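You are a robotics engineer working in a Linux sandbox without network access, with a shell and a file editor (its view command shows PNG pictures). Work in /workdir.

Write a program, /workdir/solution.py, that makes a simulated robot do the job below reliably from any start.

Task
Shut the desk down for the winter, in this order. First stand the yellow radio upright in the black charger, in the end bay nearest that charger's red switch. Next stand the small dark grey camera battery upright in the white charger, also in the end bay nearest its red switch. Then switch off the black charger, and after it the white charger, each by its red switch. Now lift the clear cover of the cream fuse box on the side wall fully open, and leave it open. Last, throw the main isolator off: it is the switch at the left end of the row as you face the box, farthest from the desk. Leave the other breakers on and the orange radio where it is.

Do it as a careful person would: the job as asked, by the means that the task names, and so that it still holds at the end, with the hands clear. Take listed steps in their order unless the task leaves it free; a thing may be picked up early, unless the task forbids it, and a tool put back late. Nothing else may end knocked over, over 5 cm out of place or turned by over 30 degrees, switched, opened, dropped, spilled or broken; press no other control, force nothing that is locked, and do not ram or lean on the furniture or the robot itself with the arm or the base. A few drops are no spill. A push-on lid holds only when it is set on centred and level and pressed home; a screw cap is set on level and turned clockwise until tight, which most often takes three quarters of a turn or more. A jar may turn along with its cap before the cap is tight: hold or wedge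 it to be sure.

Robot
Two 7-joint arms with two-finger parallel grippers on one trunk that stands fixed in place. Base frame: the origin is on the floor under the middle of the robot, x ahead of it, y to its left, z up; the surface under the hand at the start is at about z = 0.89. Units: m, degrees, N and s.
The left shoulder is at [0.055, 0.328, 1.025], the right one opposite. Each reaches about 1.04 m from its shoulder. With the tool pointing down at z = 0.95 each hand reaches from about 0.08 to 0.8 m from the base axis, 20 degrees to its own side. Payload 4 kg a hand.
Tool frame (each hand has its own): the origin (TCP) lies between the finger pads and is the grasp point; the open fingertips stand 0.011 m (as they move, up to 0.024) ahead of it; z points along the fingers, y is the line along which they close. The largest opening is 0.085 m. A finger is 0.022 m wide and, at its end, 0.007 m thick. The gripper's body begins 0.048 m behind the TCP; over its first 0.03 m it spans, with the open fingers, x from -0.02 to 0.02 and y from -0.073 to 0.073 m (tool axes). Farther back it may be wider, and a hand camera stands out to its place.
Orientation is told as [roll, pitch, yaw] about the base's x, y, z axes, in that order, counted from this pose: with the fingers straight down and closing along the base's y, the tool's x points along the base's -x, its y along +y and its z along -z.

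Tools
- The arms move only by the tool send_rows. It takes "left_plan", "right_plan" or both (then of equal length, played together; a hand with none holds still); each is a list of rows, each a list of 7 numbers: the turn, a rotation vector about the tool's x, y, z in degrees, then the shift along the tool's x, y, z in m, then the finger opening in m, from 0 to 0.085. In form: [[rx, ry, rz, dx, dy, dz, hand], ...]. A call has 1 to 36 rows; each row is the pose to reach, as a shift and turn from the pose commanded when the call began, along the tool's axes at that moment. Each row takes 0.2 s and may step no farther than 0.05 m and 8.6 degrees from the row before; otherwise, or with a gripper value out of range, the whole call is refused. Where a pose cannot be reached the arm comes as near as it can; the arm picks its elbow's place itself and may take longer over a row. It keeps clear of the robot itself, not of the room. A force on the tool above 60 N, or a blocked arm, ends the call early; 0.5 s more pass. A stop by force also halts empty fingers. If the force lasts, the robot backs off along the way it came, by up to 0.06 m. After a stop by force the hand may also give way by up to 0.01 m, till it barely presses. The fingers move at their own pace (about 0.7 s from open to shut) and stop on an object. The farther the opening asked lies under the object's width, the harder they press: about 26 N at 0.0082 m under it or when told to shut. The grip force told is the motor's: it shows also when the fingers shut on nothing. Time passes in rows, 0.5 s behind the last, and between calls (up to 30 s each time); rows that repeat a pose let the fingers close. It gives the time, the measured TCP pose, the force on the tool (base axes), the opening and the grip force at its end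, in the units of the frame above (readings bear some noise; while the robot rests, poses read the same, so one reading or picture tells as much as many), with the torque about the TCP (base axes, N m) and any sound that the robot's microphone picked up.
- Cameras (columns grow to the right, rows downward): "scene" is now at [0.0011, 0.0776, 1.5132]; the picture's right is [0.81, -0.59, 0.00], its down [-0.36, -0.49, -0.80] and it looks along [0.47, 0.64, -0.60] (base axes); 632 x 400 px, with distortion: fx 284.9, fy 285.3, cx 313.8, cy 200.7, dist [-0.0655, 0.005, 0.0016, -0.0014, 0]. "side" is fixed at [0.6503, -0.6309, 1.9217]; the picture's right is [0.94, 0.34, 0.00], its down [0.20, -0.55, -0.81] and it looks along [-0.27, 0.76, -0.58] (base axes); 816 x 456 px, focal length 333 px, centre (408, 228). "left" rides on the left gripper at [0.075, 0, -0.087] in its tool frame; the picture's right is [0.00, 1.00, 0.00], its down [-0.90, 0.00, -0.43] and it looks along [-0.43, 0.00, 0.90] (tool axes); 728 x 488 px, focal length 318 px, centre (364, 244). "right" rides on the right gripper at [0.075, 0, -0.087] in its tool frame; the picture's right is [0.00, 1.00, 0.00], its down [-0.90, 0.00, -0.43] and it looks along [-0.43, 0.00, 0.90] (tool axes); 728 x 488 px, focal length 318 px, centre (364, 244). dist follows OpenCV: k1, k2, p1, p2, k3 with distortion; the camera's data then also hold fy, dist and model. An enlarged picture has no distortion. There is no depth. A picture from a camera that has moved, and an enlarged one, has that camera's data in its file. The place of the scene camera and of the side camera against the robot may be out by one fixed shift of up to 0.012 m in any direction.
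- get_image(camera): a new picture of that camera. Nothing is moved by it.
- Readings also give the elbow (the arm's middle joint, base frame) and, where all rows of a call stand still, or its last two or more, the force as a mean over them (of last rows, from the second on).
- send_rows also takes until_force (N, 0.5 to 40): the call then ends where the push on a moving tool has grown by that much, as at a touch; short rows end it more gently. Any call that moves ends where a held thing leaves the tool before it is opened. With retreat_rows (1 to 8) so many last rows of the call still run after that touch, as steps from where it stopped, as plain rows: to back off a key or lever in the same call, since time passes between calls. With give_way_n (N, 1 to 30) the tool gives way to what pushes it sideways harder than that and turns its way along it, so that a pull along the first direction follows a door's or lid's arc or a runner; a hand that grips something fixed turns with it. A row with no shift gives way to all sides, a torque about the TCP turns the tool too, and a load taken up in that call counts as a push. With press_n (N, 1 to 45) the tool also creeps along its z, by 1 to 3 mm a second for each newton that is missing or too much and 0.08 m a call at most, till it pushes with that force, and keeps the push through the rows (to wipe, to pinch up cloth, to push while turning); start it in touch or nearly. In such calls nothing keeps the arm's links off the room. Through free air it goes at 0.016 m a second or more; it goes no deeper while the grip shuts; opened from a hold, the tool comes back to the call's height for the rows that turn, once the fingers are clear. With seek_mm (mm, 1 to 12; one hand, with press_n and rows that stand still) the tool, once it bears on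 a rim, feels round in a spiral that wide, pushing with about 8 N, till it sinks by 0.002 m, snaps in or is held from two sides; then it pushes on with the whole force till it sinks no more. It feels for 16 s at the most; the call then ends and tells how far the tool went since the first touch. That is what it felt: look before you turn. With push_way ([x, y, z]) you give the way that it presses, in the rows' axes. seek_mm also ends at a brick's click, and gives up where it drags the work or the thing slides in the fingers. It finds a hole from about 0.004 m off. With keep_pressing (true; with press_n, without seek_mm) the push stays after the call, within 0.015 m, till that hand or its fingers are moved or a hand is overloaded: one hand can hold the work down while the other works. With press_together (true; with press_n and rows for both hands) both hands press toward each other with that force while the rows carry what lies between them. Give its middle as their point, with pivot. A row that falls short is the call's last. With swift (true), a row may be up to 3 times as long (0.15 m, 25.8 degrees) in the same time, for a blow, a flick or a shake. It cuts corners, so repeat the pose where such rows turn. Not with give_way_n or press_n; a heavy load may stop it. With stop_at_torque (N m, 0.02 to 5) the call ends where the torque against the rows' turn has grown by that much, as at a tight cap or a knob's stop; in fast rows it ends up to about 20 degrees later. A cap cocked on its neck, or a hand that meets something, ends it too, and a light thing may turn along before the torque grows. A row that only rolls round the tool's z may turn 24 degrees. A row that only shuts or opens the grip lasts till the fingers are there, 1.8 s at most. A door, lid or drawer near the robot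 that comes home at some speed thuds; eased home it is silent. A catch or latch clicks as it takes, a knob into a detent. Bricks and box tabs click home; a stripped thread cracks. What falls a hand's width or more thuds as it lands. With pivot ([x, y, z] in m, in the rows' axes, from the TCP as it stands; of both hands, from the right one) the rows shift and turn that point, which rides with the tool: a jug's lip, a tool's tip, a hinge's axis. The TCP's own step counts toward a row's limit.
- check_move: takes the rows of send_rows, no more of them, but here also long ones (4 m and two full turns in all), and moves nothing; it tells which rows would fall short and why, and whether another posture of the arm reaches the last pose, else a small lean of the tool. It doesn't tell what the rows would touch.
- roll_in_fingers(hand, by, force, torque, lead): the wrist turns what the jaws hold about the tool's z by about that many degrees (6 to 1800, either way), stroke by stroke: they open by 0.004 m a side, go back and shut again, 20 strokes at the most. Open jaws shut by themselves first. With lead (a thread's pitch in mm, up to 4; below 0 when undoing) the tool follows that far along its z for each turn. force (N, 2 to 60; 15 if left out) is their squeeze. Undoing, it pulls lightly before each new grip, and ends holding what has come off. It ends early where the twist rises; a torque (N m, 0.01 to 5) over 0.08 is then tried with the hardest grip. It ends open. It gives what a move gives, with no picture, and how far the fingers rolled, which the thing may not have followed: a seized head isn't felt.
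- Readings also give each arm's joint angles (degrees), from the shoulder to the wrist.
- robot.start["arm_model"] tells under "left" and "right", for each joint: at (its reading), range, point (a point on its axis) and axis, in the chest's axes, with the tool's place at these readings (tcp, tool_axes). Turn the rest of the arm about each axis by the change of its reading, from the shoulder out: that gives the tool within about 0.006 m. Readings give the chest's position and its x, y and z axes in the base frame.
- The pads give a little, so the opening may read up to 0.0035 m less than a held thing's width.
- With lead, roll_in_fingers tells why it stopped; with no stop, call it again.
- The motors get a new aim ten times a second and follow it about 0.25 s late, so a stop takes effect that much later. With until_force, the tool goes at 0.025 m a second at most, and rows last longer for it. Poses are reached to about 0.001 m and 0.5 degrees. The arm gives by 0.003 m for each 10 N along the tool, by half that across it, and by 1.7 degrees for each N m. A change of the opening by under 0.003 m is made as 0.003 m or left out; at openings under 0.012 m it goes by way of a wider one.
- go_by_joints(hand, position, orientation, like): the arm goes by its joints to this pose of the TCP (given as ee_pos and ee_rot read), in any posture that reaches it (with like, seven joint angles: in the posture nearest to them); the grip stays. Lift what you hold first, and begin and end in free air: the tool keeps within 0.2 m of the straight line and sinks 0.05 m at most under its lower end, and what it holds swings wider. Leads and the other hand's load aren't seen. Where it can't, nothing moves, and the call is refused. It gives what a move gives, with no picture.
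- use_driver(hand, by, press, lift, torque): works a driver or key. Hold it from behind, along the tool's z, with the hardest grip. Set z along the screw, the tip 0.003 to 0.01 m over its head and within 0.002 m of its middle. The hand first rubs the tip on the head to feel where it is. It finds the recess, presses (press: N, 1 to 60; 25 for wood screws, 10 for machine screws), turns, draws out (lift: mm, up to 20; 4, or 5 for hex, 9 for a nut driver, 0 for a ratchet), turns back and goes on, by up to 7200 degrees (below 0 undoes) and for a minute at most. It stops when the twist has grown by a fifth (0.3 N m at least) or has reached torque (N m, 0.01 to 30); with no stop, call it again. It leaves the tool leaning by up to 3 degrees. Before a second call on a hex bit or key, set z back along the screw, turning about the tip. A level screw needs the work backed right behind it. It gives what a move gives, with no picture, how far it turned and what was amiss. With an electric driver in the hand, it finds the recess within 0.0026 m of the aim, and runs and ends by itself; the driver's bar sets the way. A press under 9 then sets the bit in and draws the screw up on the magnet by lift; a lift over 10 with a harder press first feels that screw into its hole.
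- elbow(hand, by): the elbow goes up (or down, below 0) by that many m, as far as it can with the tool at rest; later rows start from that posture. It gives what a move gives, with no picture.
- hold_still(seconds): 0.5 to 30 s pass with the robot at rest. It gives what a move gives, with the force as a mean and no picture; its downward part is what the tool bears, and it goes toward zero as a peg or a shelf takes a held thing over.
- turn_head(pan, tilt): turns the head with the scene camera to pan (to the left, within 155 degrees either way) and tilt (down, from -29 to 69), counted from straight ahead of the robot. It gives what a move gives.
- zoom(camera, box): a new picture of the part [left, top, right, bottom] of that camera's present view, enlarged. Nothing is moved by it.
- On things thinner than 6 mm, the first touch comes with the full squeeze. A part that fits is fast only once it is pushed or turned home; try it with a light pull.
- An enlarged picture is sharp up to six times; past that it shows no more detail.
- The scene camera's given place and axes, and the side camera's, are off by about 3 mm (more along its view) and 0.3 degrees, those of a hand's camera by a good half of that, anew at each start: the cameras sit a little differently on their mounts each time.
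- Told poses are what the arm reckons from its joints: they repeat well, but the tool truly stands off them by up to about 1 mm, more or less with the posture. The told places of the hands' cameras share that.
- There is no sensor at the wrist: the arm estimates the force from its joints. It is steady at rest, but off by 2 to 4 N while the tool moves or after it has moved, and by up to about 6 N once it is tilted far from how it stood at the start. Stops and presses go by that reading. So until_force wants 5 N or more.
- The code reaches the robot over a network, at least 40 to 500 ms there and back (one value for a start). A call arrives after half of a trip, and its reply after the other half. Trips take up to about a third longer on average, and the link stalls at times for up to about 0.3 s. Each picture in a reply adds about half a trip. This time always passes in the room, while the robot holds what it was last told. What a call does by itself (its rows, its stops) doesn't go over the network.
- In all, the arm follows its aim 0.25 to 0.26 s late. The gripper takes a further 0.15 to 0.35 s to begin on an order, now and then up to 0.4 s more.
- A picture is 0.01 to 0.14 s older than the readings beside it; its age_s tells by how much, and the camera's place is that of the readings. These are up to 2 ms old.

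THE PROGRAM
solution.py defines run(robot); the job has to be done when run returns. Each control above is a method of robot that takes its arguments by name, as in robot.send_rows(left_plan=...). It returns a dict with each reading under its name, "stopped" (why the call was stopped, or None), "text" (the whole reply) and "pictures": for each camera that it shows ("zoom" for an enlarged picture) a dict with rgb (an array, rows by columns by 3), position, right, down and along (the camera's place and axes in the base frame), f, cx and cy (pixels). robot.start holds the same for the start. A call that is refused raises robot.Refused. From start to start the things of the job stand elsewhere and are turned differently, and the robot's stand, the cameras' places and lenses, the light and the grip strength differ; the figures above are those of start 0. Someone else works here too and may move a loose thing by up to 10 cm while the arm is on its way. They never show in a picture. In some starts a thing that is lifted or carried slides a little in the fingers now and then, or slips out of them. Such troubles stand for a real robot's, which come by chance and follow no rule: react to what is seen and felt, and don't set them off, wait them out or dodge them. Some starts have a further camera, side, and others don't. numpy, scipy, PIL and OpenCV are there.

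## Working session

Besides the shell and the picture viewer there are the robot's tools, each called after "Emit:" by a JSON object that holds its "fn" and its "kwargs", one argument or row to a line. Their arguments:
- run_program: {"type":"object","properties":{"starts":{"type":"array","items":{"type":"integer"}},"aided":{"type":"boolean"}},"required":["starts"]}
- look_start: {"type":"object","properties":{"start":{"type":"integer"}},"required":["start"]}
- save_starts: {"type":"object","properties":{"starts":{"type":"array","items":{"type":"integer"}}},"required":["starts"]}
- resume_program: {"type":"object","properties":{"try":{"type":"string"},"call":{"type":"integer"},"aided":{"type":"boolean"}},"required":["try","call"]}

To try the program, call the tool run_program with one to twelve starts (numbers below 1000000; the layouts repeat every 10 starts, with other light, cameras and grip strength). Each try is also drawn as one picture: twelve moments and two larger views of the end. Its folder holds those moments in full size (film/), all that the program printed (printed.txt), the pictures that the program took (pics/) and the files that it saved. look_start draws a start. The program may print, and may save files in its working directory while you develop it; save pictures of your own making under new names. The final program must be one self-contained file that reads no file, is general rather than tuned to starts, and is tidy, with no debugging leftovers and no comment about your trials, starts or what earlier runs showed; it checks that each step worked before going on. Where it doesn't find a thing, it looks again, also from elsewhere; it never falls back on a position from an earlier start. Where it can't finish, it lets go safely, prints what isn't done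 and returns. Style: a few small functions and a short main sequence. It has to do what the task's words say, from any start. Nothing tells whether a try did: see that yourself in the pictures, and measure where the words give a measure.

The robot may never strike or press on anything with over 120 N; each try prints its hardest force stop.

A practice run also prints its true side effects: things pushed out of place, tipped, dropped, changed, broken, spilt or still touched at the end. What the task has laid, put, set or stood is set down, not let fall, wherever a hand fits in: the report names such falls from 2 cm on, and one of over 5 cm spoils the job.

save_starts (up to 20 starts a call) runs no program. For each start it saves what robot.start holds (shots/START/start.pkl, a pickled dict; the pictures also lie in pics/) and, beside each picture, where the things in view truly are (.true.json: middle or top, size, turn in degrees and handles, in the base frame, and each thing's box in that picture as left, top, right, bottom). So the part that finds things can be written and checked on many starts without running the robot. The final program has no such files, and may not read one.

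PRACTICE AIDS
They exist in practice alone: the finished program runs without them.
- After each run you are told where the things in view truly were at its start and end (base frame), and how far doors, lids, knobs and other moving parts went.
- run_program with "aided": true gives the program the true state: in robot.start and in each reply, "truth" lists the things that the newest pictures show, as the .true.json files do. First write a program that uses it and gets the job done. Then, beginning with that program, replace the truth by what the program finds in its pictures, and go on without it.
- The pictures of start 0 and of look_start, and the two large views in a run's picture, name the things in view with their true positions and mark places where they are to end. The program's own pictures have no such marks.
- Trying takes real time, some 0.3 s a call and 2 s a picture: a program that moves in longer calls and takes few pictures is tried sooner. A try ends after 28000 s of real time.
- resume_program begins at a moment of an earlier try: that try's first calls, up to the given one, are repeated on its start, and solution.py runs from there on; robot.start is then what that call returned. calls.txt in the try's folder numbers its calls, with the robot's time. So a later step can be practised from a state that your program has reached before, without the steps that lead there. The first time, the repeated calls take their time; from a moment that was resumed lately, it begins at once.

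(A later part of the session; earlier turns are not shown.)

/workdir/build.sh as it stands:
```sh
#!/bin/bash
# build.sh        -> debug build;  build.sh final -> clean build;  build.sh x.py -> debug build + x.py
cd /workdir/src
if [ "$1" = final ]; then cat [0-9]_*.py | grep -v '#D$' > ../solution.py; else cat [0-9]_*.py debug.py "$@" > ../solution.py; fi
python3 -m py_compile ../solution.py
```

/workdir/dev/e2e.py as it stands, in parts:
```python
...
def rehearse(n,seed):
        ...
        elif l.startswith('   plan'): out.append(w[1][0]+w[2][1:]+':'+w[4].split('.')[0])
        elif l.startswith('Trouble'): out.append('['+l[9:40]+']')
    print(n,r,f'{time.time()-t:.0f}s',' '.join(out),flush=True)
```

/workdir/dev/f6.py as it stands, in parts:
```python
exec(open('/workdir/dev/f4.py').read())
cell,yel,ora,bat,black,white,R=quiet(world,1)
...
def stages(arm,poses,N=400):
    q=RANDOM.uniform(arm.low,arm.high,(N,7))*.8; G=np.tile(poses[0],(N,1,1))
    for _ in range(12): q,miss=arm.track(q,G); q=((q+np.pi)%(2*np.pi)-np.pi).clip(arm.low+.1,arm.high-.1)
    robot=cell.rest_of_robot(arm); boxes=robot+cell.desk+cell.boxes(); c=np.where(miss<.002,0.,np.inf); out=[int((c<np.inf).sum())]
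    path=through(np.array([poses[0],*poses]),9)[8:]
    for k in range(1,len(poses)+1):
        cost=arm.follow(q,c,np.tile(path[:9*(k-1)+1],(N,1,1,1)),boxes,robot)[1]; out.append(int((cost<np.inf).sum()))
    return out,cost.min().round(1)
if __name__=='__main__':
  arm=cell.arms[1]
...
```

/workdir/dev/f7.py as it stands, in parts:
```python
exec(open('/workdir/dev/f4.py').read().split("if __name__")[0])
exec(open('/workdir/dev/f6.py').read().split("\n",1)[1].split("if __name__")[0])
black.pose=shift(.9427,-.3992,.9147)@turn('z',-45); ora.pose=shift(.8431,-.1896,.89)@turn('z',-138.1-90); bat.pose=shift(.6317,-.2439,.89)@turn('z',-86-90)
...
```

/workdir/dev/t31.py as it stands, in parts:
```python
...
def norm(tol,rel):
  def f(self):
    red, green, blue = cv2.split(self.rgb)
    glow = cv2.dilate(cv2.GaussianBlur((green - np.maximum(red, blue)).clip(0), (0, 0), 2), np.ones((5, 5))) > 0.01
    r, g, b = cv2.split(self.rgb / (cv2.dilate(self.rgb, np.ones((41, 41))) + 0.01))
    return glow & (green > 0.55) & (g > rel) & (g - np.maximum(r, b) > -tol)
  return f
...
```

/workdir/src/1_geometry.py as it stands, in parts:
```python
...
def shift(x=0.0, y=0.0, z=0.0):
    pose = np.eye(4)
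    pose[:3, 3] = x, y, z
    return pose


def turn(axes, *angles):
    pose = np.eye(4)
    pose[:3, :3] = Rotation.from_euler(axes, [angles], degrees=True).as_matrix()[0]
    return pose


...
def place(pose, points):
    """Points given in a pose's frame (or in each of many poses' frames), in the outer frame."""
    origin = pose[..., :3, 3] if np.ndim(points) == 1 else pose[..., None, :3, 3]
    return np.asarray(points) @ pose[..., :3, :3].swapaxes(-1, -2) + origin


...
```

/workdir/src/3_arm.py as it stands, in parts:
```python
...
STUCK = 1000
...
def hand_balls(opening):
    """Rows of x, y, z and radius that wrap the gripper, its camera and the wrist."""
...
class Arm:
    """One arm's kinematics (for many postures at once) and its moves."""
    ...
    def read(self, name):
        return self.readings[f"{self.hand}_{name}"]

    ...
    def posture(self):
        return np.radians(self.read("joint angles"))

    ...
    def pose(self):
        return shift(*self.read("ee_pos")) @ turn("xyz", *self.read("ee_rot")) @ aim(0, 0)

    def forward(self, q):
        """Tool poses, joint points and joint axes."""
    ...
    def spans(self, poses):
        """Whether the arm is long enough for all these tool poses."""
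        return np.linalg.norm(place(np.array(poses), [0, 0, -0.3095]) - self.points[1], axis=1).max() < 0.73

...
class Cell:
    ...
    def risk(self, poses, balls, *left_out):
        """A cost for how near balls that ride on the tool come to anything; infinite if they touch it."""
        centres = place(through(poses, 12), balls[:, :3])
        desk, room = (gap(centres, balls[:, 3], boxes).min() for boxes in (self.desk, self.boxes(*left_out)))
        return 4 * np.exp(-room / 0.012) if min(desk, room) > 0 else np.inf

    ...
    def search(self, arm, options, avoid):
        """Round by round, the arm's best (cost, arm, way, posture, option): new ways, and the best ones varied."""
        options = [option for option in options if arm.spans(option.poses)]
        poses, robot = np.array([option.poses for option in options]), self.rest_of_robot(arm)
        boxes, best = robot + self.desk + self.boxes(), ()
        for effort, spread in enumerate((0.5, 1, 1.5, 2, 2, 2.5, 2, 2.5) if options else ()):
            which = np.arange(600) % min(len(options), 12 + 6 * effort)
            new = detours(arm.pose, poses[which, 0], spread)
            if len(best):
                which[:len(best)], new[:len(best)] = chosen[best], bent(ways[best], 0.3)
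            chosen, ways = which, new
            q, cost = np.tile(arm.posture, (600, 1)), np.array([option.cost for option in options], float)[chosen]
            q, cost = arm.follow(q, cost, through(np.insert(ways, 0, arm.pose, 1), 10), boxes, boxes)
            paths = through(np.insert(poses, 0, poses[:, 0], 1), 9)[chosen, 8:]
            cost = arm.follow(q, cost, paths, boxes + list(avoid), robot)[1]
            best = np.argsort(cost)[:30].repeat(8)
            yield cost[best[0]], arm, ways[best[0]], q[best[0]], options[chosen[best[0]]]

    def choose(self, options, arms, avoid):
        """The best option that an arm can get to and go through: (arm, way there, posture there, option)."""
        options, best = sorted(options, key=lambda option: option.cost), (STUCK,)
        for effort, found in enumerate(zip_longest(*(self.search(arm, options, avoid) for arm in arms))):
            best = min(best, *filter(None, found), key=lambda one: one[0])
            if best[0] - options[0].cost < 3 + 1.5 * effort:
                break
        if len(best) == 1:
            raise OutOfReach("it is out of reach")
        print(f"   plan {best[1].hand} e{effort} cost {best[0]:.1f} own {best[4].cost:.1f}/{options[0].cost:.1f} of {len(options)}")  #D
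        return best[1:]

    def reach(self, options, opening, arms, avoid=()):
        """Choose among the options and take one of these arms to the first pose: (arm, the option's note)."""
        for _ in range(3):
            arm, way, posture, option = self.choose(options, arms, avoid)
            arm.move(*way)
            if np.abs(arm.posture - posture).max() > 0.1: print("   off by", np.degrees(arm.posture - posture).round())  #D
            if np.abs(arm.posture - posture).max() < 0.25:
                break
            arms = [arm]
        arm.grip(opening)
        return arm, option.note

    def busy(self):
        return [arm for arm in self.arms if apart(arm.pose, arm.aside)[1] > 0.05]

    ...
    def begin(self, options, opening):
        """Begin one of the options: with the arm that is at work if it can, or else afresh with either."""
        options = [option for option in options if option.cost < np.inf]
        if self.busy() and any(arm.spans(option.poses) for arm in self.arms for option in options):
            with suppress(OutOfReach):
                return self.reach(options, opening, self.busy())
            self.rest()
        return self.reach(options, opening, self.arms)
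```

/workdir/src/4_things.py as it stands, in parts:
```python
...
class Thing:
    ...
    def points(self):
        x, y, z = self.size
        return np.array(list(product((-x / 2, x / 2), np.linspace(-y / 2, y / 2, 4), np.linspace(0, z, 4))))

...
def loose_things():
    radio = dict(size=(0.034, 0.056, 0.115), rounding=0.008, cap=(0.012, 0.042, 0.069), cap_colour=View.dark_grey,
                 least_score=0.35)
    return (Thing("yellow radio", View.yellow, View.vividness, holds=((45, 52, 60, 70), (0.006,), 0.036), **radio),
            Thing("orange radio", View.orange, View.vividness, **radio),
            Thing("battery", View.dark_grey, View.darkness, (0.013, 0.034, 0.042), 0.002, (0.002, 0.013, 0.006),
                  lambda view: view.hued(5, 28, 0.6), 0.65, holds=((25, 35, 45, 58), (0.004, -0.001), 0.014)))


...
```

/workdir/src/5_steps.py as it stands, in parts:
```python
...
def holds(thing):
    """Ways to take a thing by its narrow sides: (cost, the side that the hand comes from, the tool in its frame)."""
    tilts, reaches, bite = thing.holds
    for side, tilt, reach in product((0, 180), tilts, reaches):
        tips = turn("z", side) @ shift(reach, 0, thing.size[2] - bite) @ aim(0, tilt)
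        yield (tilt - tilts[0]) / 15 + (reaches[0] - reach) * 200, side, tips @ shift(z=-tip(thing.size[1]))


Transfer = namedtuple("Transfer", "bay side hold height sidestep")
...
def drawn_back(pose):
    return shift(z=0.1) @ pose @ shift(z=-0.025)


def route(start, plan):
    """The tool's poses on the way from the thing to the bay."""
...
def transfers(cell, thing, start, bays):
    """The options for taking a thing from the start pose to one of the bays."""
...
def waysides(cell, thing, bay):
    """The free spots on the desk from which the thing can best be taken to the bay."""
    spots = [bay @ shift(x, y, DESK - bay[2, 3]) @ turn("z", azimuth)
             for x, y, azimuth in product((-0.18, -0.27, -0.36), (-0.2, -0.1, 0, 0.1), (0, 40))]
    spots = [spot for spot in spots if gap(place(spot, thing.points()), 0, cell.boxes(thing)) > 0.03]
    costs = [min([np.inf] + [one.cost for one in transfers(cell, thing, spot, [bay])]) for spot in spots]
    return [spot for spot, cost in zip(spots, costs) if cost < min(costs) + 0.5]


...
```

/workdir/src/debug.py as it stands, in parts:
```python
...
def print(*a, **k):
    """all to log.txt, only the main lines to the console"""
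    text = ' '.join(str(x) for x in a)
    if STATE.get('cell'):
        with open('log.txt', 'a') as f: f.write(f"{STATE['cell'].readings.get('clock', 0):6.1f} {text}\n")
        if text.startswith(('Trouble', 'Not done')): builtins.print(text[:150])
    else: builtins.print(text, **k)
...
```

```bash
cd /workdir; python3 - <<'EOF'
def rep(a,b):
    global s
    assert s.count(a)==1,(a,s.count(a)); s=s.replace(a,b)
p='src/3_arm.py'; s=open(p).read()
rep('''        options = [option for option in options if arm.spans(option.poses)]
''','''        options = sorted((option for option in options if arm.spans(option.poses)), key=lambda option: option.cost)
''')
rep('''        options, best = sorted(options, key=lambda option: option.cost), (STUCK,)
''','''        least, best = min((option.cost for option in options), default=0), (STUCK,)
''')
rep("if best[0] - options[0].cost < 3 + 1.5 * effort:","if best[0] < least + 3 + 1.5 * effort:")
rep("{options[0].cost:.1f} of","{least:.1f} of")
rep('''        options = [option for option in options if option.cost < np.inf]
        if self.busy()''','''        options = [option for option in options if option.cost < np.inf]
        if self.busy()''')
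rep('''    def reach(self''','''    def rehearse(self, options):
        """What the best of the options costs after one round of searching."""
        options = [option for option in options if option.cost < np.inf]
        return min(next(self.search(arm, options, ()), (STUCK,))[0] for arm in self.arms)

    def reach(self''')
open(p,'w').write(s)
p='src/5_steps.py'; s=open(p).read()
rep('''    costs = [min([np.inf] + [one.cost for one in transfers(cell, thing, spot, [bay])]) for spot in spots]
    return [spot for spot, cost in zip(spots, costs) if cost < min(costs) + 0.5]''','''    costs = [cell.rehearse(transfers(cell, thing, spot, [bay])) for spot in spots]
    print("   waysides", np.round(costs, 1))  #D
    return [spot for spot, cost in zip(spots, costs) if cost < min(STUCK, min(costs) + 1)]''')
open(p,'w').write(s)
EOF
cd dev; export OMP_NUM_THREADS=1; sed -i "s/        elif l.startswith('Trouble')/        elif l.startswith('   waysides'): out.append('W'+''.join(w[1:]).replace('1000.','x')[:60])\n        elif l.startswith('Trouble')/" e2e.py; (timeout 560 python3 e2e.py 0 1 11 > /tmp/a.txt &  timeout 560 python3 e2e.py 1 1 11 > /tmp/b.txt; wait); cat /tmp/a.txt /tmp/b.txt
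```

```text
1 dock 141s l0:1 r0:2 |dock W[xxxxxx13.6xxx10.3xx] r1:5 r0:1 [it is out of reach.] W[1000100010001000100010001000100010001000100010001000] [it is out of reach.] W[1000100010001000100010001000100010001000100010001000] [it is out of reach.] W[1000100010001000100010001000100010001000100010001000] [it is out of reach.] W[1000100010001000100010001000100010001000100010001000] [it is out of reach.] W[1000100010001000100010001000100010001000100010001000] [it is out of reach.]
11 dock 124s l0:1 r0:2 |dock W[xxxxxx13.6xxx10.3xx] r1:5 r0:1 [it is out of reach.] W[1000100010001000100010001000100010001000100010001000] [it is out of reach.] W[1000100010001000100010001000100010001000100010001000] [it is out of reach.] W[1000100010001000100010001000100010001000100010001000] [it is out of reach.] W[1000100010001000100010001000100010001000100010001000] [it is out of reach.] W[1000100010001000100010001000100010001000100010001000] [it is out of reach.]
1 dock 92s l0:1 r0:2 |dock W[xxxxxx13.7xxx10.xx] r1:4 r0:2 [it is out of reach.] W[1000100010001000100010001000100010001000100010001000] [it is out of reach.] W[1000100010001000100010001000100010001000100010001000] [it is out of reach.] W[1000100010001000100010001000100010001000100010001000] [it is out of reach.] W[1000100010001000100010001000100010001000100010001000] [it is out of reach.] W[1000100010001000100010001000100010001000100010001000] [it is out of reach.]
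11 dock 78s l0:1 r0:2 |dock W[xxxxxx13.8xxx10.xx] r1:4 r0:1 [it is out of reach.] W[1000100010001000100010001000100010001000100010001000] [it is out of reach.] W[1000100010001000100010001000100010001000100010001000] [it is out of reach.] W[1000100010001000100010001000100010001000100010001000] [it is out of reach.] W[1000100010001000100010001000100010001000100010001000] [it is out of reach.] W[1000100010001000100010001000100010001000100010001000] [it is out of reach.]
```

```bash
cd /workdir/dev; cat > f10.py <<'EOF'
exec(open('/workdir/dev/f4.py').read().split("if __name__")[0].replace('np.inf','STUCK'))
exec(open('/workdir/dev/f6.py').read().split("\n",1)[1].split("if __name__")[0].replace('np.inf','STUCK'))
arm=cell.arms[1]
for a in(2,7,15,25):
    q=arm.posture[None].copy(); q[0,3]=np.radians(a); P=arm.forward(q)[1][0]; print(a,round(dist(P[1],P[5]),4),end='; ')
print()
start=black.pose@shift(-.36,0,-.025)@turn('z',40); yel.pose=start
Arm.spans=lambda *a:True
for cost,side,hold in holds(yel):
  if side==0:
    for up,back in((.06,.025),(.1,.025),(.08,.035)):
        drawn_back=lambda pose: shift(z=up)@pose@shift(z=-back)
        way=route(start,Transfer(black.pose,side,hold,.015,.04))
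        print(f'tilt {180-np.degrees(np.arccos(hold[2,2])):.0f}',up,back,f'risk {cell.risk(way[4:], hand_balls(.072), yel):.1f}',stages(arm,way), np.linalg.norm(place(np.array(way), [0, 0, -0.3095]) - arm.points[1], axis=1).round(3))
EOF
OMP_NUM_THREADS=1 python3 f10.py | sed 's/np.float64//g'
```

```text
[0.9482 -0.3924 0.9150] yaw 45.0 tilt 0.0 [0.8471 -0.1824 0.8900] yaw -45.0 tilt 0.0 [0.6770 -0.0770 0.8900] yaw -16.0 tilt 0.0
2 0.7352; 7 0.7342; 15 0.7296; 25 0.7191; 
tilt 45 0.06 0.025 risk 0.4 ([290, 154, 107, 107, 66, 66, 0, 0, 0], (1024.4)) [0.468 0.488 0.493 0.697 0.697 0.767 0.757 0.771]
tilt 45 0.1 0.025 risk 0.4 ([295, 156, 124, 124, 78, 78, 0, 0, 0], (1024.4)) [0.468 0.488 0.493 0.697 0.697 0.767 0.757 0.787]
tilt 45 0.08 0.035 risk 0.4 ([270, 153, 115, 115, 73, 73, 0, 0, 0], (1024.4)) [0.468 0.488 0.493 0.697 0.697 0.767 0.757 0.778]
tilt 52 0.06 0.025 risk 0.9 ([292, 91, 76, 76, 50, 50, 0, 0, 0], (1021.4)) [0.425 0.457 0.462 0.673 0.673 0.743 0.734 0.745]
tilt 52 0.1 0.025 risk 0.8 ([302, 107, 83, 83, 62, 62, 0, 0, 0], (1021.4)) [0.425 0.457 0.462 0.673 0.673 0.743 0.734 0.759]
tilt 52 0.08 0.035 risk 0.9 ([307, 97, 77, 76, 55, 55, 0, 0, 0], (1021.4)) [0.425 0.457 0.462 0.673 0.673 0.743 0.734 0.75 ]
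tilt 60 0.06 0.025 risk 1.5 ([299, 64, 43, 43, 33, 33, 32, 28, 28], (1.2)) [0.38  0.426 0.43  0.649 0.649 0.719 0.712 0.717]
tilt 60 0.1 0.025 risk 1.5 ([302, 74, 58, 58, 46, 46, 43, 34, 0], (1002.5)) [0.38  0.426 0.43  0.649 0.649 0.719 0.712 0.73 ]
tilt 60 0.08 0.035 risk 1.5 ([293, 90, 73, 73, 48, 48, 44, 38, 38], (1.2)) [0.38  0.426 0.43  0.649 0.649 0.719 0.712 0.721]
tilt 70 0.06 0.025 risk 3.4 ([301, 96, 73, 72, 0, 0, 0, 0, 0], (1038.0)) [0.336 0.396 0.399 0.625 0.625 0.695 0.691 0.69 ]
tilt 70 0.1 0.025 risk 3.2 ([283, 78, 60, 60, 0, 0, 0, 0, 0], (1038.0)) [0.336 0.396 0.399 0.625 0.625 0.695 0.691 0.7  ]
tilt 70 0.08 0.035 risk 3.5 ([289, 84, 62, 62, 0, 0, 0, 0, 0], (1038.0)) [0.336 0.396 0.399 0.625 0.625 0.695 0.691 0.691]
```

```bash
cd /workdir; sed -i 's/return shift(z=0.1) @ pose @ shift(z=-0.025)/return shift(z=0.075) @ pose @ shift(z=-0.035)/' src/5_steps.py; sed -i 's/(45, 52, 60, 70)/(45, 52, 58, 62, 66)/' src/4_things.py; cd dev; export OMP_NUM_THREADS=1; (timeout 560 python3 e2e.py 0 1 11 > /tmp/a.txt &  timeout 560 python3 e2e.py 1 1 11 > /tmp/b.txt; wait); cat /tmp/a.txt /tmp/b.txt | cut -c1-250; cd ..; ./build.sh
```

```text
1 ok 29s l0:1 r0:2 |dock W[x8.8x7.1xx9.67.9xx8.2xx] r1:4 r1:7 r1:3 |dock r0:1 r1:6 r0:1 |swit r3:6 |swit r0:2 |open r1:3 r0:1 r0:1 r0:0 r0:1 r1:2 l2:2 l3:3 l1:1 l1:2 |thro l0:2 l0:1 l3:2 l0:2
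11 ok 27s l0:1 r0:2 |dock W[x8.8x7.xx9.67.9xx8.2xx] r1:4 r1:7 r1:3 |dock r0:1 r2:7 r0:2 |swit r0:2 |swit r0:2 |open r0:2 r0:2 r0:1 r0:1 r0:2 l2:1 l0:1 l0:1 l0:2 |thro l0:1 l0:0 l0:2
1 ok 24s l0:1 r0:2 |dock W[7.9xx7.7.7x8.8xxx7.5xx] r1:4 r1:7 r1:4 |dock r0:1 r2:6 r0:1 |swit r3:3 |swit r0:1 |open r0:2 r0:2 r0:1 r0:2 l2:2 l0:0 l0:0 l0:2 |thro l0:1 l0:0 l0:1
11 ok 27s l0:1 r0:2 |dock W[7.9xx7.7.7x8.8xxx7.5xx] r1:4 r1:7 r1:4 |dock r0:1 r2:7 r0:1 |swit r3:6 |swit r0:2 |open r1:3 r0:2 r0:1 r1:2 l1:1 l0:3 |thro l0:1 l0:0 l0:2
```

Emit:
{"fn": "run_program", "kwargs": {
  "starts": [65,66,67,68,69,90,91],
  "aided": true
}}

```text
start 65: the program ran to its end; ended at 234 s after 110 calls; force stops 0; side effects: none; picture: runs/018_start65/film.png
truly, at the start (base frame, m): beach radio middle [0.489, 0.436, 0.982], turned 157.0 degrees; radio charger slot four top [0.798, 0.543, 0.915], turned -90.0 degrees; camera battery middle [0.536, 0.33, 0.911], turned -166.0 degrees; camera battery charger slot four top [0.798, 0.177, 0.915], turned -90.0 degrees; radio charger switch middle [0.739, 0.52, 0.922], turned to 50.0 degrees (shut 0.0, open 50.0); camera battery charger switch middle [0.739, 0.166, 0.922], turned to 50.0 degrees (shut 0.0, open 50.0); fuse box cover middle [0.2, 0.925, 1.407], turned to -0.0 degrees (shut 0.0, open 100.0); fuse box main breaker middle [0.084, 0.941, 1.431], turned to 28.0 degrees (shut -28.0, open 28.0); brass token middle [0.512, -0.42, 0.895], turned -91.0 degrees; brass token middle [0.513, -0.456, 0.895], turned -89.0 degrees; rubber stamp middle [0.488, -0.15, 0.929], turned -90.0 degrees; brass token middle [0.549, -0.42, 0.895], turned -88.0 degrees; small pot for sun cream middle [0.588, -0.28, 0.923],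 turned 61.0 degrees; brass token middle [0.513, -0.492, 0.895], turned -88.0 degrees; brass token middle [0.549, -0.456, 0.895], turned -87.0 degrees; brass token middle [0.585, -0.42, 0.895], turned -94.0 degrees
truly, at the end (base frame, m): beach radio middle [0.791, 0.54, 1.007], turned 88.0 degrees; radio charger slot four top [0.792, 0.541, 0.915], turned -91.0 degrees; camera battery middle [0.79, 0.175, 0.936], turned 89.0 degrees; camera battery charger slot four top [0.792, 0.176, 0.915], turned -91.0 degrees; radio charger switch middle [0.723, 0.52, 0.922], turned to -0.0 degrees (shut 0.0, open 50.0); camera battery charger switch middle [0.724, 0.166, 0.922], turned to -0.0 degrees (shut 0.0, open 50.0); fuse box cover middle [0.2, 0.905, 1.521], turned to 100.0 degrees (shut 0.0, open 100.0); fuse box main breaker middle [0.084, 0.941, 1.414], turned to -28.0 degrees (shut -28.0, open 28.0); fuse box lights breaker middle [0.11, 0.946, 1.429], turned to 28.0 degrees (shut -28.0, open 28.0); fuse box sockets breaker middle [0.128, 0.946, 1.429], turned to 28.0 degrees (shut -28.0, open 28.0); fuse box oven breaker middle [0.29, 0.946, 1.429], turned to 28.0 degrees (shut -28.0, open 28.0)
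truly, parts that move: radio charger switch turns from 0 (shut) to 50 (open) degrees: 50 at the start, -0 to 50 on the way, -0 at the end; camera battery charger switch turns from 0 (shut) to 50 (open) degrees: 50 at the start, -0 to 50 on the way, -0 at the end; fuse box cover turns from 0 (shut) to 100 (open) degrees: -0 at the start, -0 to 100 on the way, 100 at the end; fuse box main breaker turns from -28 (shut) to 28 (open) degrees: 28 at the start, -28 to 28 on the way, -28 at the end; keys drawer of the desk slides from 0 (shut) to 420 (open) mm: 0 at the start, 0 to 0 on the way, 0 at the end; first aid cabinet door turns from 0 (shut) to 105 (open) degrees: 0 at the start, 0 to 0 on the way, 0 at the end; bands drawer of the desk slides from 0 (shut) to 420 (open) mm: 0 at the start, 0 to 0 on the way, 0 at the end; lantern switch turns from 0 (shut) to 50 (open) degrees: -0 at the start, -0 to -0 on the way, -0 at the end

start 66: the program ran to its end; ended at 277 s after 125 calls; force stops 0; side effects: none; picture: runs/018_start66/film.png
truly, at the start (base frame, m): beach radio middle [0.486, -0.301, 0.982], turned -159.0 degrees; radio charger slot four top [0.877, -0.464, 0.915], turned -135.0 degrees; camera battery middle [0.621, -0.279, 0.911], turned 80.0 degrees; camera battery charger slot four top [0.619, -0.722, 0.915], turned -135.0 degrees; radio charger switch middle [0.819, -0.437, 0.922], turned to 50.0 degrees (shut 0.0, open 50.0); camera battery charger switch middle [0.569, -0.688, 0.922], turned to 50.0 degrees (shut 0.0, open 50.0); fuse box cover middle [0.725, 0.23, 1.407], turned to -0.0 degrees (shut 0.0, open 100.0); fuse box main breaker middle [0.654, 0.323, 1.431], turned to 28.0 degrees (shut -28.0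, open 28.0); lesson card middle [0.296, -0.55, 0.89], turned -131.0 degrees; fuse box lights breaker middle [0.676, 0.308, 1.429], turned to 28.0 degrees (shut -28.0, open 28.0); fuse box sockets breaker middle [0.688, 0.295, 1.429], turned to 28.0 degrees (shut -28.0, open 28.0); beach radio middle [0.776, -0.253, 0.982], turned -140.0 degrees
truly, at the end (base frame, m): beach radio middle [0.876, -0.462, 1.007], turned -134.0 degrees; radio charger slot four top [0.876, -0.463, 0.915], turned -135.0 degrees; camera battery middle [0.618, -0.72, 0.936], turned 45.0 degrees; camera battery charger slot four top [0.617, -0.721, 0.915], turned -135.0 degrees; camera battery charger switch middle [0.561, -0.68, 0.922], turned to -0.0 degrees (shut 0.0, open 50.0); fuse box cover middle [0.71, 0.215, 1.521], turned to 100.0 degrees (shut 0.0, open 100.0); fuse box main breaker middle [0.654, 0.323, 1.414], turned to -28.0 degrees (shut -28.0, open 28.0); fuse box lights breaker middle [0.676, 0.308, 1.429], turned to 28.0 degrees (shut -28.0, open 28.0); fuse box sockets breaker middle [0.688, 0.295, 1.429], turned to 28.0 degrees (shut -28.0, open 28.0); fuse box oven breaker middle [0.803, 0.181, 1.429], turned to 28.0 degrees (shut -28.0, open 28.0); rubber stamp middle [0.168, -0.734, 0.929], turned -135.0 degrees; lesson card middle [0.296, -0.55, 0.89], turned -131.0 degrees; lantern crank middle [0.378, -0.864, 1.061], turned to 0.0 degrees (shut 0.0, open 360.0); lantern switch middle [0.324, -0.798, 0.911], turned to -0.0 degrees (shut 0.0, open 50.0); small pot for sun cream middle [0.147, -0.897, 0.923], turned 16.0 degrees
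truly, parts that move: radio charger switch turns from 0 (shut) to 50 (open) degrees: 50 at the start, -0 to 50 on the way, -0 at the end; camera battery charger switch turns from 0 (shut) to 50 (open) degrees: 50 at the start, -0 to 50 on the way, -0 at the end; fuse box cover turns from 0 (shut) to 100 (open) degrees: -0 at the start, -0 to 100 on the way, 100 at the end; fuse box main breaker turns from -28 (shut) to 28 (open) degrees: 28 at the start, -28 to 28 on the way, -28 at the end; fuse box lights breaker turns from -28 (shut) to 28 (open) degrees: 28 at the start, 28 to 28 on the way, 28 at the end; fuse box sockets breaker turns from -28 (shut) to 28 (open) degrees: 28 at the start, 28 to 28 on the way, 28 at the end; lantern switch turns from 0 (shut) to 50 (open) degrees: -0 at the start, -0 to -0 on the way, -0 at the end; lantern crank turns from 0 (shut) to 360 (open) degrees: 0 at the start, 0 to 0 on the way, 0 at the end
Trouble: stopped in row 4 (right hand): the held thing left the tool; the commanded pose is now the measured one.

start 67: the program ran to its end; ended at 860 s after 320 calls; force stops 0; side effects: none; picture: runs/018_start67/film.png
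truly, at the start (base frame, m): beach radio middle [0.54, -0.271, 0.982], turned 83.0 degrees; radio charger slot four top [0.877, -0.464, 0.915], turned -135.0 degrees; camera battery middle [0.479, -0.433, 0.911], turned -62.0 degrees; camera battery charger slot four top [0.619, -0.722, 0.915], turned -135.0 degrees; radio charger switch middle [0.819, -0.437, 0.922], turned to 50.0 degrees (shut 0.0, open 50.0); camera battery charger switch middle [0.569, -0.688, 0.922], turned to 50.0 degrees (shut 0.0, open 50.0); fuse box cover middle [0.725, 0.23, 1.407], turned to -0.0 degrees (shut 0.0, open 100.0); fuse box main breaker middle [0.654, 0.323, 1.431], turned to 28.0 degrees (shut -28.0, open 28.0); lesson card middle [0.296, -0.55, 0.89], turned -131.0 degrees; fuse box lights breaker middle [0.676, 0.308, 1.429], turned to 28.0 degrees (shut -28.0, open 28.0); fuse box sockets breaker middle [0.688, 0.295, 1.429], turned to 28.0 degrees (shut -28.0, open 28.0); beach radio middle [0.776, -0.253, 0.982], turned -140.0 degrees
truly, at the end (base frame, m): beach radio middle [0.877, -0.463, 1.007], turned 45.0 degrees; radio charger slot four top [0.877, -0.464, 0.915], turned -135.0 degrees; camera battery middle [0.527, -0.626, 0.911], turned -114.0 degrees; camera battery charger slot four top [0.619, -0.722, 0.915], turned -135.0 degrees; radio charger switch middle [0.819, -0.437, 0.922], turned to 50.0 degrees (shut 0.0, open 50.0); camera battery charger switch middle [0.569, -0.688, 0.922], turned to 50.0 degrees (shut 0.0, open 50.0); fuse box cover middle [0.725, 0.23, 1.407], turned to -0.0 degrees (shut 0.0, open 100.0); lantern crank middle [0.378, -0.864, 1.061], turned to 0.0 degrees (shut 0.0, open 360.0); wind-up lantern middle [0.409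, -0.833, 0.962], turned -135.0 degrees; camera battery charger plug middle [0.734, -0.804, 1.03], turned -135.0 degrees; camera battery charger middle [0.67, -0.642, 0.911], turned -135.0 degrees; lesson card middle [0.296, -0.55, 0.89], turned -131.0 degrees; camera battery charger cord middle [0.722, -0.767, 0.922]; rubber stamp middle [0.168, -0.734, 0.929], turned -135.0 degrees
truly, parts that move: radio charger switch turns from 0 (shut) to 50 (open) degrees: 50 at the start, 50 to 50 on the way, 50 at the end; camera battery charger switch turns from 0 (shut) to 50 (open) degrees: 50 at the start, 50 to 50 on the way, 50 at the end; fuse box cover turns from 0 (shut) to 100 (open) degrees: -0 at the start, -0 to -0 on the way, -0 at the end; fuse box main breaker turns from -28 (shut) to 28 (open) degrees: 28 at the start, 28 to 28 on the way, 28 at the end; fuse box lights breaker turns from -28 (shut) to 28 (open) degrees: 28 at the start, 28 to 28 on the way, 28 at the end; fuse box sockets breaker turns from -28 (shut) to 28 (open) degrees: 28 at the start, 28 to 28 on the way, 28 at the end; lantern switch turns from 0 (shut) to 50 (open) degrees: -0 at the start, -0 to -0 on the way, -0 at the end; lantern crank turns from 0 (shut) to 360 (open) degrees: 0 at the start, 0 to 0 on the way, 0 at the end
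Trouble: stopped in row 5 (right hand): the held thing left the tool; the commanded pose is now the measured one.
Trouble: stopped in row 11 (right hand): the held thing left the tool; the commanded pose is now the measured one.
Trouble: stopped in row 12 (right hand): the held thing left the tool; the commanded pose is now the measured one.
Trouble (minor): not found battery
Trouble (minor): not found battery
Trouble (minor): not found battery
Trouble: the battery is not where it was.
Trouble (minor): not found battery
Trouble (minor): not found battery
Trouble (minor): not found battery
Trouble: the battery is not where it was.
Trouble (minor): not found battery
Trouble (minor): not found battery
Trouble (minor): not found battery
Trouble: the battery is not where it was.
Trouble (minor): not found battery
Trouble (minor): not found battery
Trouble (minor): not found battery
Trouble: the battery is not where it was.
Trouble (minor): not found battery
Trouble (minor): not found battery
Trouble (minor): not found battery
Trouble: the battery is not where it was.
Not done: stand the battery in the white charger.
Not done: switch off the black charger.
Not done: switch off the white charger.
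Not done: open the fuse box.
Not done: throw the main isolator off.

start 68: the program ran to its end; ended at 271 s after 120 calls; force stops 0; side effects: none; picture: runs/018_start68/film.png
truly, at the start (base frame, m): beach radio middle [0.405, 0.372, 0.982], turned 161.0 degrees; radio charger slot four top [0.698, 0.543, 0.915], turned -90.0 degrees; camera battery middle [0.564, 0.22, 0.911], turned -159.0 degrees; camera battery charger slot four top [0.698, 0.177, 0.915], turned -90.0 degrees; camera battery charger switch middle [0.639, 0.166, 0.922], turned to 50.0 degrees (shut 0.0, open 50.0); fuse box cover middle [0.1, 0.925, 1.407], turned to -0.0 degrees (shut 0.0, open 100.0); fuse box main breaker middle [-0.016, 0.941, 1.431], turned to 28.0 degrees (shut -28.0, open 28.0); small pot for sun cream middle [0.488, -0.28, 0.923], turned 61.0 degrees; brass token middle [0.412, -0.42, 0.895], turned -91.0 degrees; brass token middle [0.449, -0.42, 0.895], turned -88.0 degrees; brass token middle [0.413, -0.456, 0.895], turned -89.0 degrees; brass token middle [0.485, -0.42, 0.895], turned -94.0 degrees; brass token middle [0.449, -0.456, 0.895], turned -87.0 degrees; rubber stamp middle [0.388, -0.15, 0.929], turned -90.0 degrees; brass token middle [0.413, -0.492, 0.895], turned -88.0 degrees; brass token middle [0.484, -0.457, 0.895], turned -89.0 degrees
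truly, at the end (base frame, m): beach radio middle [0.699, 0.542, 1.007], turned 90.0 degrees; radio charger slot four top [0.697, 0.542, 0.915], turned -90.0 degrees; camera battery middle [0.696, 0.178, 0.936], turned -91.0 degrees; camera battery charger slot four top [0.696, 0.177, 0.915], turned -90.0 degrees; radio charger switch middle [0.628, 0.52, 0.922], turned to -0.0 degrees (shut 0.0, open 50.0); camera battery charger switch middle [0.628, 0.166, 0.922], turned to -0.0 degrees (shut 0.0, open 50.0); fuse box cover middle [0.1, 0.905, 1.521], turned to 100.0 degrees (shut 0.0, open 100.0); fuse box main breaker middle [-0.016, 0.941, 1.414], turned to -28.0 degrees (shut -28.0, open 28.0); fuse box lights breaker middle [0.01, 0.946, 1.429], turned to 28.0 degrees (shut -28.0, open 28.0); fuse box sockets breaker middle [0.028, 0.946, 1.429], turned to 28.0 degrees (shut -28.0, open 28.0); fuse box oven breaker middle [0.19, 0.946, 1.429], turned to 28.0 degrees (shut -28.0, open 28.0); coin middle [0.412, -0.578, 0.895], turned -90.0 degrees; coin middle [0.412, -0.54, 0.895], turned -90.0 degrees; desk bell plunger middle [0.448, -0.73, 0.945], slid to -0.0 (shut 0.0, open 0.003); brass token middle [0.413, -0.492, 0.895], turned -88.0 degrees; brass token middle [0.413, -0.456, 0.895], turned -89.0 degrees
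truly, parts that move: camera battery charger switch turns from 0 (shut) to 50 (open) degrees: 50 at the start, -0 to 50 on the way, -0 at the end; fuse box cover turns from 0 (shut) to 100 (open) degrees: -0 at the start, -0 to 100 on the way, 100 at the end; fuse box main breaker turns from -28 (shut) to 28 (open) degrees: 28 at the start, -28 to 28 on the way, -28 at the end; radio charger switch turns from 0 (shut) to 50 (open) degrees: 50 at the start, -0 to 50 on the way, -0 at the end; desk bell plunger slides from 0 (shut) to 3 (open) mm: -0 at the start, -0 to -0 on the way, -0 at the end; bands drawer of the desk slides from 0 (shut) to 420 (open) mm: 0 at the start, 0 to 0 on the way, 0 at the end; lantern switch turns from 0 (shut) to 50 (open) degrees: -0 at the start, -0 to -0 on the way, -0 at the end; keys drawer of the desk slides from 0 (shut) to 420 (open) mm: 0 at the start, 0 to 0 on the way, 0 at the end
Trouble: stopped in row 14 (left hand): the held thing left the tool; the commanded pose is now the measured one.

start 69: the program ran to its end; ended at 240 s after 111 calls; force stops 0; side effects: none; picture: runs/018_start69/film.png
truly, at the start (base frame, m): beach radio middle [0.622, -0.229, 0.982], turned 44.0 degrees; radio charger slot four top [0.877, -0.464, 0.915], turned -135.0 degrees; camera battery middle [0.414, -0.57, 0.911], turned 130.0 degrees; camera battery charger slot four top [0.619, -0.722, 0.915], turned -135.0 degrees; radio charger switch middle [0.819, -0.437, 0.922], turned to 50.0 degrees (shut 0.0, open 50.0); camera battery charger switch middle [0.569, -0.688, 0.922], turned to 50.0 degrees (shut 0.0, open 50.0); fuse box cover middle [0.725, 0.23, 1.407], turned to -0.0 degrees (shut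 0.0, open 100.0); fuse box main breaker middle [0.654, 0.323, 1.431], turned to 28.0 degrees (shut -28.0, open 28.0); lesson card middle [0.296, -0.55, 0.89], turned -131.0 degrees; fuse box lights breaker middle [0.676, 0.308, 1.429], turned to 28.0 degrees (shut -28.0, open 28.0); fuse box sockets breaker middle [0.688, 0.295, 1.429], turned to 28.0 degrees (shut -28.0, open 28.0); beach radio middle [0.776, -0.253, 0.982], turned -140.0 degrees
truly, at the end (base frame, m): beach radio middle [0.877, -0.462, 1.007], turned 44.0 degrees; radio charger slot four top [0.875, -0.462, 0.915], turned -135.0 degrees; camera battery middle [0.613, -0.718, 0.936], turned -137.0 degrees; camera battery charger slot four top [0.614, -0.72, 0.915], turned -136.0 degrees; radio charger switch middle [0.811, -0.429, 0.922], turned to -0.0 degrees (shut 0.0, open 50.0); camera battery charger switch middle [0.559, -0.678, 0.922], turned to -0.0 degrees (shut 0.0, open 50.0); fuse box cover middle [0.71, 0.215, 1.521], turned to 100.0 degrees (shut 0.0, open 100.0); fuse box main breaker middle [0.654, 0.323, 1.414], turned to -28.0 degrees (shut -28.0, open 28.0); fuse box lights breaker middle [0.676, 0.308, 1.429], turned to 28.0 degrees (shut -28.0, open 28.0); fuse box sockets breaker middle [0.688, 0.295, 1.429], turned to 28.0 degrees (shut -28.0, open 28.0); fuse box oven breaker middle [0.803, 0.181, 1.429], turned to 28.0 degrees (shut -28.0, open 28.0); rubber stamp middle [0.168, -0.734, 0.929], turned -135.0 degrees; lesson card middle [0.296, -0.55, 0.89], turned -131.0 degrees; lantern crank middle [0.378, -0.864, 1.061], turned to 0.0 degrees (shut 0.0, open 360.0); lantern switch middle [0.324, -0.798, 0.911], turned to -0.0 degrees (shut 0.0, open 50.0); small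 pot for sun cream middle [0.147, -0.897, 0.923], turned 16.0 degrees
truly, parts that move: radio charger switch turns from 0 (shut) to 50 (open) degrees: 50 at the start, -0 to 50 on the way, -0 at the end; camera battery charger switch turns from 0 (shut) to 50 (open) degrees: 50 at the start, -0 to 50 on the way, -0 at the end; fuse box cover turns from 0 (shut) to 100 (open) degrees: -0 at the start, -0 to 100 on the way, 100 at the end; fuse box main breaker turns from -28 (shut) to 28 (open) degrees: 28 at the start, -28 to 28 on the way, -28 at the end; fuse box lights breaker turns from -28 (shut) to 28 (open) degrees: 28 at the start, 28 to 28 on the way, 28 at the end; fuse box sockets breaker turns from -28 (shut) to 28 (open) degrees: 28 at the start, 28 to 28 on the way, 28 at the end; lantern switch turns from 0 (shut) to 50 (open) degrees: -0 at the start, -0 to -0 on the way, -0 at the end; lantern crank turns from 0 (shut) to 360 (open) degrees: 0 at the start, 0 to 0 on the way, 0 at the end

start 90: the program ran to its end; ended at 397 s after 103 calls; force stops 0; side effects: none; picture: runs/018_start90/film.png
truly, at the start (base frame, m): beach radio middle [0.435, 0.308, 0.982], turned -131.0 degrees; radio charger slot four top [0.698, 0.443, 0.915], turned -90.0 degrees; camera battery middle [0.278, 0.19, 0.911], turned 109.0 degrees; camera battery charger slot four top [0.698, 0.077, 0.915], turned -90.0 degrees; radio charger switch middle [0.639, 0.42, 0.922], turned to 50.0 degrees (shut 0.0, open 50.0); camera battery charger switch middle [0.639, 0.066, 0.922], turned to 50.0 degrees (shut 0.0, open 50.0); fuse box cover middle [0.1, 0.825, 1.407], turned to -0.0 degrees (shut 0.0, open 100.0); fuse box main breaker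 middle [-0.016, 0.841, 1.431], turned to 28.0 degrees (shut -28.0, open 28.0); rubber stamp middle [0.388, -0.25, 0.929], turned -90.0 degrees; small pot for sun cream middle [0.488, -0.38, 0.923], turned 61.0 degrees; beach radio middle [0.478, 0.52, 0.982], turned -95.0 degrees; lantern crank middle [0.628, -0.194, 1.061], turned to 0.0 degrees (shut 0.0, open 360.0); brass token middle [0.412, -0.52, 0.895], turned -91.0 degrees; brass token middle [0.449, -0.52, 0.895], turned -88.0 degrees; brass token middle [0.485, -0.52, 0.895], turned -94.0 degrees; brass token middle [0.413, -0.556, 0.895], turned -89.0 degrees
truly, at the end (base frame, m): beach radio middle [0.696, 0.442, 1.007], turned -90.0 degrees; radio charger slot four top [0.698, 0.442, 0.915], turned -90.0 degrees; camera battery middle [0.301, 0.167, 0.896], turned 120.0 degrees; camera battery charger slot four top [0.698, 0.077, 0.915], turned -90.0 degrees; radio charger switch middle [0.638, 0.42, 0.922], turned to 50.0 degrees (shut 0.0, open 50.0); camera battery charger switch middle [0.639, 0.066, 0.922], turned to 50.0 degrees (shut 0.0, open 50.0); fuse box cover middle [0.1, 0.825, 1.407], turned to -0.0 degrees (shut 0.0, open 100.0); brass token middle [0.413, -0.592, 0.895], turned -88.0 degrees; coin middle [0.412, -0.64, 0.895], turned -90.0 degrees; brass token middle [0.413, -0.556, 0.895], turned -89.0 degrees; coin middle [0.412, -0.678, 0.895], turned -90.0 degrees; brass token middle [0.412, -0.52, 0.895], turned -91.0 degrees; beach radio middle [0.478, 0.52, 0.982], turned -95.0 degrees; brass token middle [0.45, -0.592, 0.895], turned -94.0 degrees; coin tray middle [0.448, -0.6, 0.896], turned -90.0 degrees; coin middle [0.448, -0.64, 0.895], turned -90.0 degrees
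truly, parts that move: radio charger switch turns from 0 (shut) to 50 (open) degrees: 50 at the start, 50 to 50 on the way, 50 at the end; camera battery charger switch turns from 0 (shut) to 50 (open) degrees: 50 at the start, 50 to 50 on the way, 50 at the end; fuse box cover turns from 0 (shut) to 100 (open) degrees: -0 at the start, -0 to -0 on the way, -0 at the end; fuse box main breaker turns from -28 (shut) to 28 (open) degrees: 28 at the start, 28 to 28 on the way, 28 at the end; lantern crank turns from 0 (shut) to 360 (open) degrees: 0 at the start, 0 to 0 on the way, 0 at the end; fuse box oven breaker turns from -28 (shut) to 28 (open) degrees: 28 at the start, 28 to 28 on the way, 28 at the end; fuse box sockets breaker turns from -28 (shut) to 28 (open) degrees: 28 at the start, 28 to 28 on the way, 28 at the end; fuse box lights breaker turns from -28 (shut) to 28 (open) degrees: 28 at the start, 28 to 28 on the way, 28 at the end
Trouble: stopped in row 5 (left hand): the held thing left the tool; the commanded pose is now the measured one.
Trouble: stopped in row 5 (left hand): the held thing left the tool; the commanded pose is now the measured one.
Trouble: it is out of reach.
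Trouble: it is out of reach.
Trouble: it is out of reach.
Trouble: it is out of reach.
Trouble: it is out of reach.
Not done: stand the battery in the white charger.
Not done: switch off the black charger.
Not done: switch off the white charger.
Not done: open the fuse box.
Not done: throw the main isolator off.

start 91: the program ran to its end; ended at 285 s after 119 calls; force stops 0; side effects: none; picture: runs/018_start91/film.png
truly, at the start (base frame, m): beach radio middle [0.677, -0.077, 0.982], turned -16.0 degrees; radio charger slot four top [0.948, -0.393, 0.915], turned -135.0 degrees; camera battery middle [0.635, -0.236, 0.911], turned -87.0 degrees; camera battery charger slot four top [0.689, -0.651, 0.915], turned -135.0 degrees; radio charger switch middle [0.89, -0.367, 0.922], turned to 50.0 degrees (shut 0.0, open 50.0); camera battery charger switch middle [0.64, -0.617, 0.922], turned to 50.0 degrees (shut 0.0, open 50.0); fuse box cover middle [0.796, 0.301, 1.407], turned to -0.0 degrees (shut 0.0, open 100.0); fuse box main breaker middle [0.725, 0.394, 1.431], turned to 28.0 degrees (shut -28.0, open 28.0); lesson card middle [0.366, -0.479, 0.89], turned -131.0 degrees; rubber stamp middle [0.239, -0.663, 0.929], turned -135.0 degrees
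truly, at the end (base frame, m): beach radio middle [0.949, -0.393, 1.007], turned -135.0 degrees; radio charger slot four top [0.946, -0.392, 0.915], turned -135.0 degrees; camera battery middle [0.688, -0.65, 0.936], turned -136.0 degrees; camera battery charger slot four top [0.688, -0.65, 0.915], turned -135.0 degrees; camera battery charger switch middle [0.632, -0.609, 0.922], turned to -0.0 degrees (shut 0.0, open 50.0); fuse box cover middle [0.781, 0.286, 1.521], turned to 100.0 degrees (shut 0.0, open 100.0); fuse box main breaker middle [0.725, 0.394, 1.414], turned to -28.0 degrees (shut -28.0, open 28.0); fuse box lights breaker middle [0.746, 0.379, 1.429], turned to 28.0 degrees (shut -28.0, open 28.0); fuse box sockets breaker middle [0.759, 0.366, 1.429], turned to 28.0 degrees (shut -28.0, open 28.0); fuse box oven breaker middle [0.874, 0.251, 1.429], turned to 28.0 degrees (shut -28.0, open 28.0); rubber stamp middle [0.239, -0.663, 0.929], turned -135.0 degrees; small pot for sun cream middle [0.218, -0.826, 0.923], turned 16.0 degrees; lantern crank middle [0.448, -0.793, 1.061], turned to 0.0 degrees (shut 0.0, open 360.0); brass token middle [0.065, -0.871, 0.895], turned -136.0 degrees; lesson card middle [0.366, -0.479, 0.89], turned -131.0 degrees; lantern switch middle [0.395, -0.727, 0.911], turned to -0.0 degrees (shut 0.0, open 50.0)
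truly, parts that move: radio charger switch turns from 0 (shut) to 50 (open) degrees: 50 at the start, -0 to 50 on the way, -0 at the end; camera battery charger switch turns from 0 (shut) to 50 (open) degrees: 50 at the start, -0 to 50 on the way, -0 at the end; fuse box cover turns from 0 (shut) to 100 (open) degrees: -0 at the start, -0 to 100 on the way, 100 at the end; fuse box main breaker turns from -28 (shut) to 28 (open) degrees: 28 at the start, -28 to 28 on the way, -28 at the end; lantern switch turns from 0 (shut) to 50 (open) degrees: -0 at the start, -0 to -0 on the way, -0 at the end; keys drawer of the desk slides from 0 (shut) to 420 (open) mm: 0 at the start, 0 to 0 on the way, 0 at the end; first aid cabinet door turns from 0 (shut) to 105 (open) degrees: 0 at the start, 0 to 0 on the way, 0 at the end; bands drawer of the desk slides from 0 (shut) to 420 (open) mm: 0 at the start, 0 to 0 on the way, 0 at the end
Trouble: stopped in row 10 (right hand): the held thing left the tool; the commanded pose is now the measured one.
```

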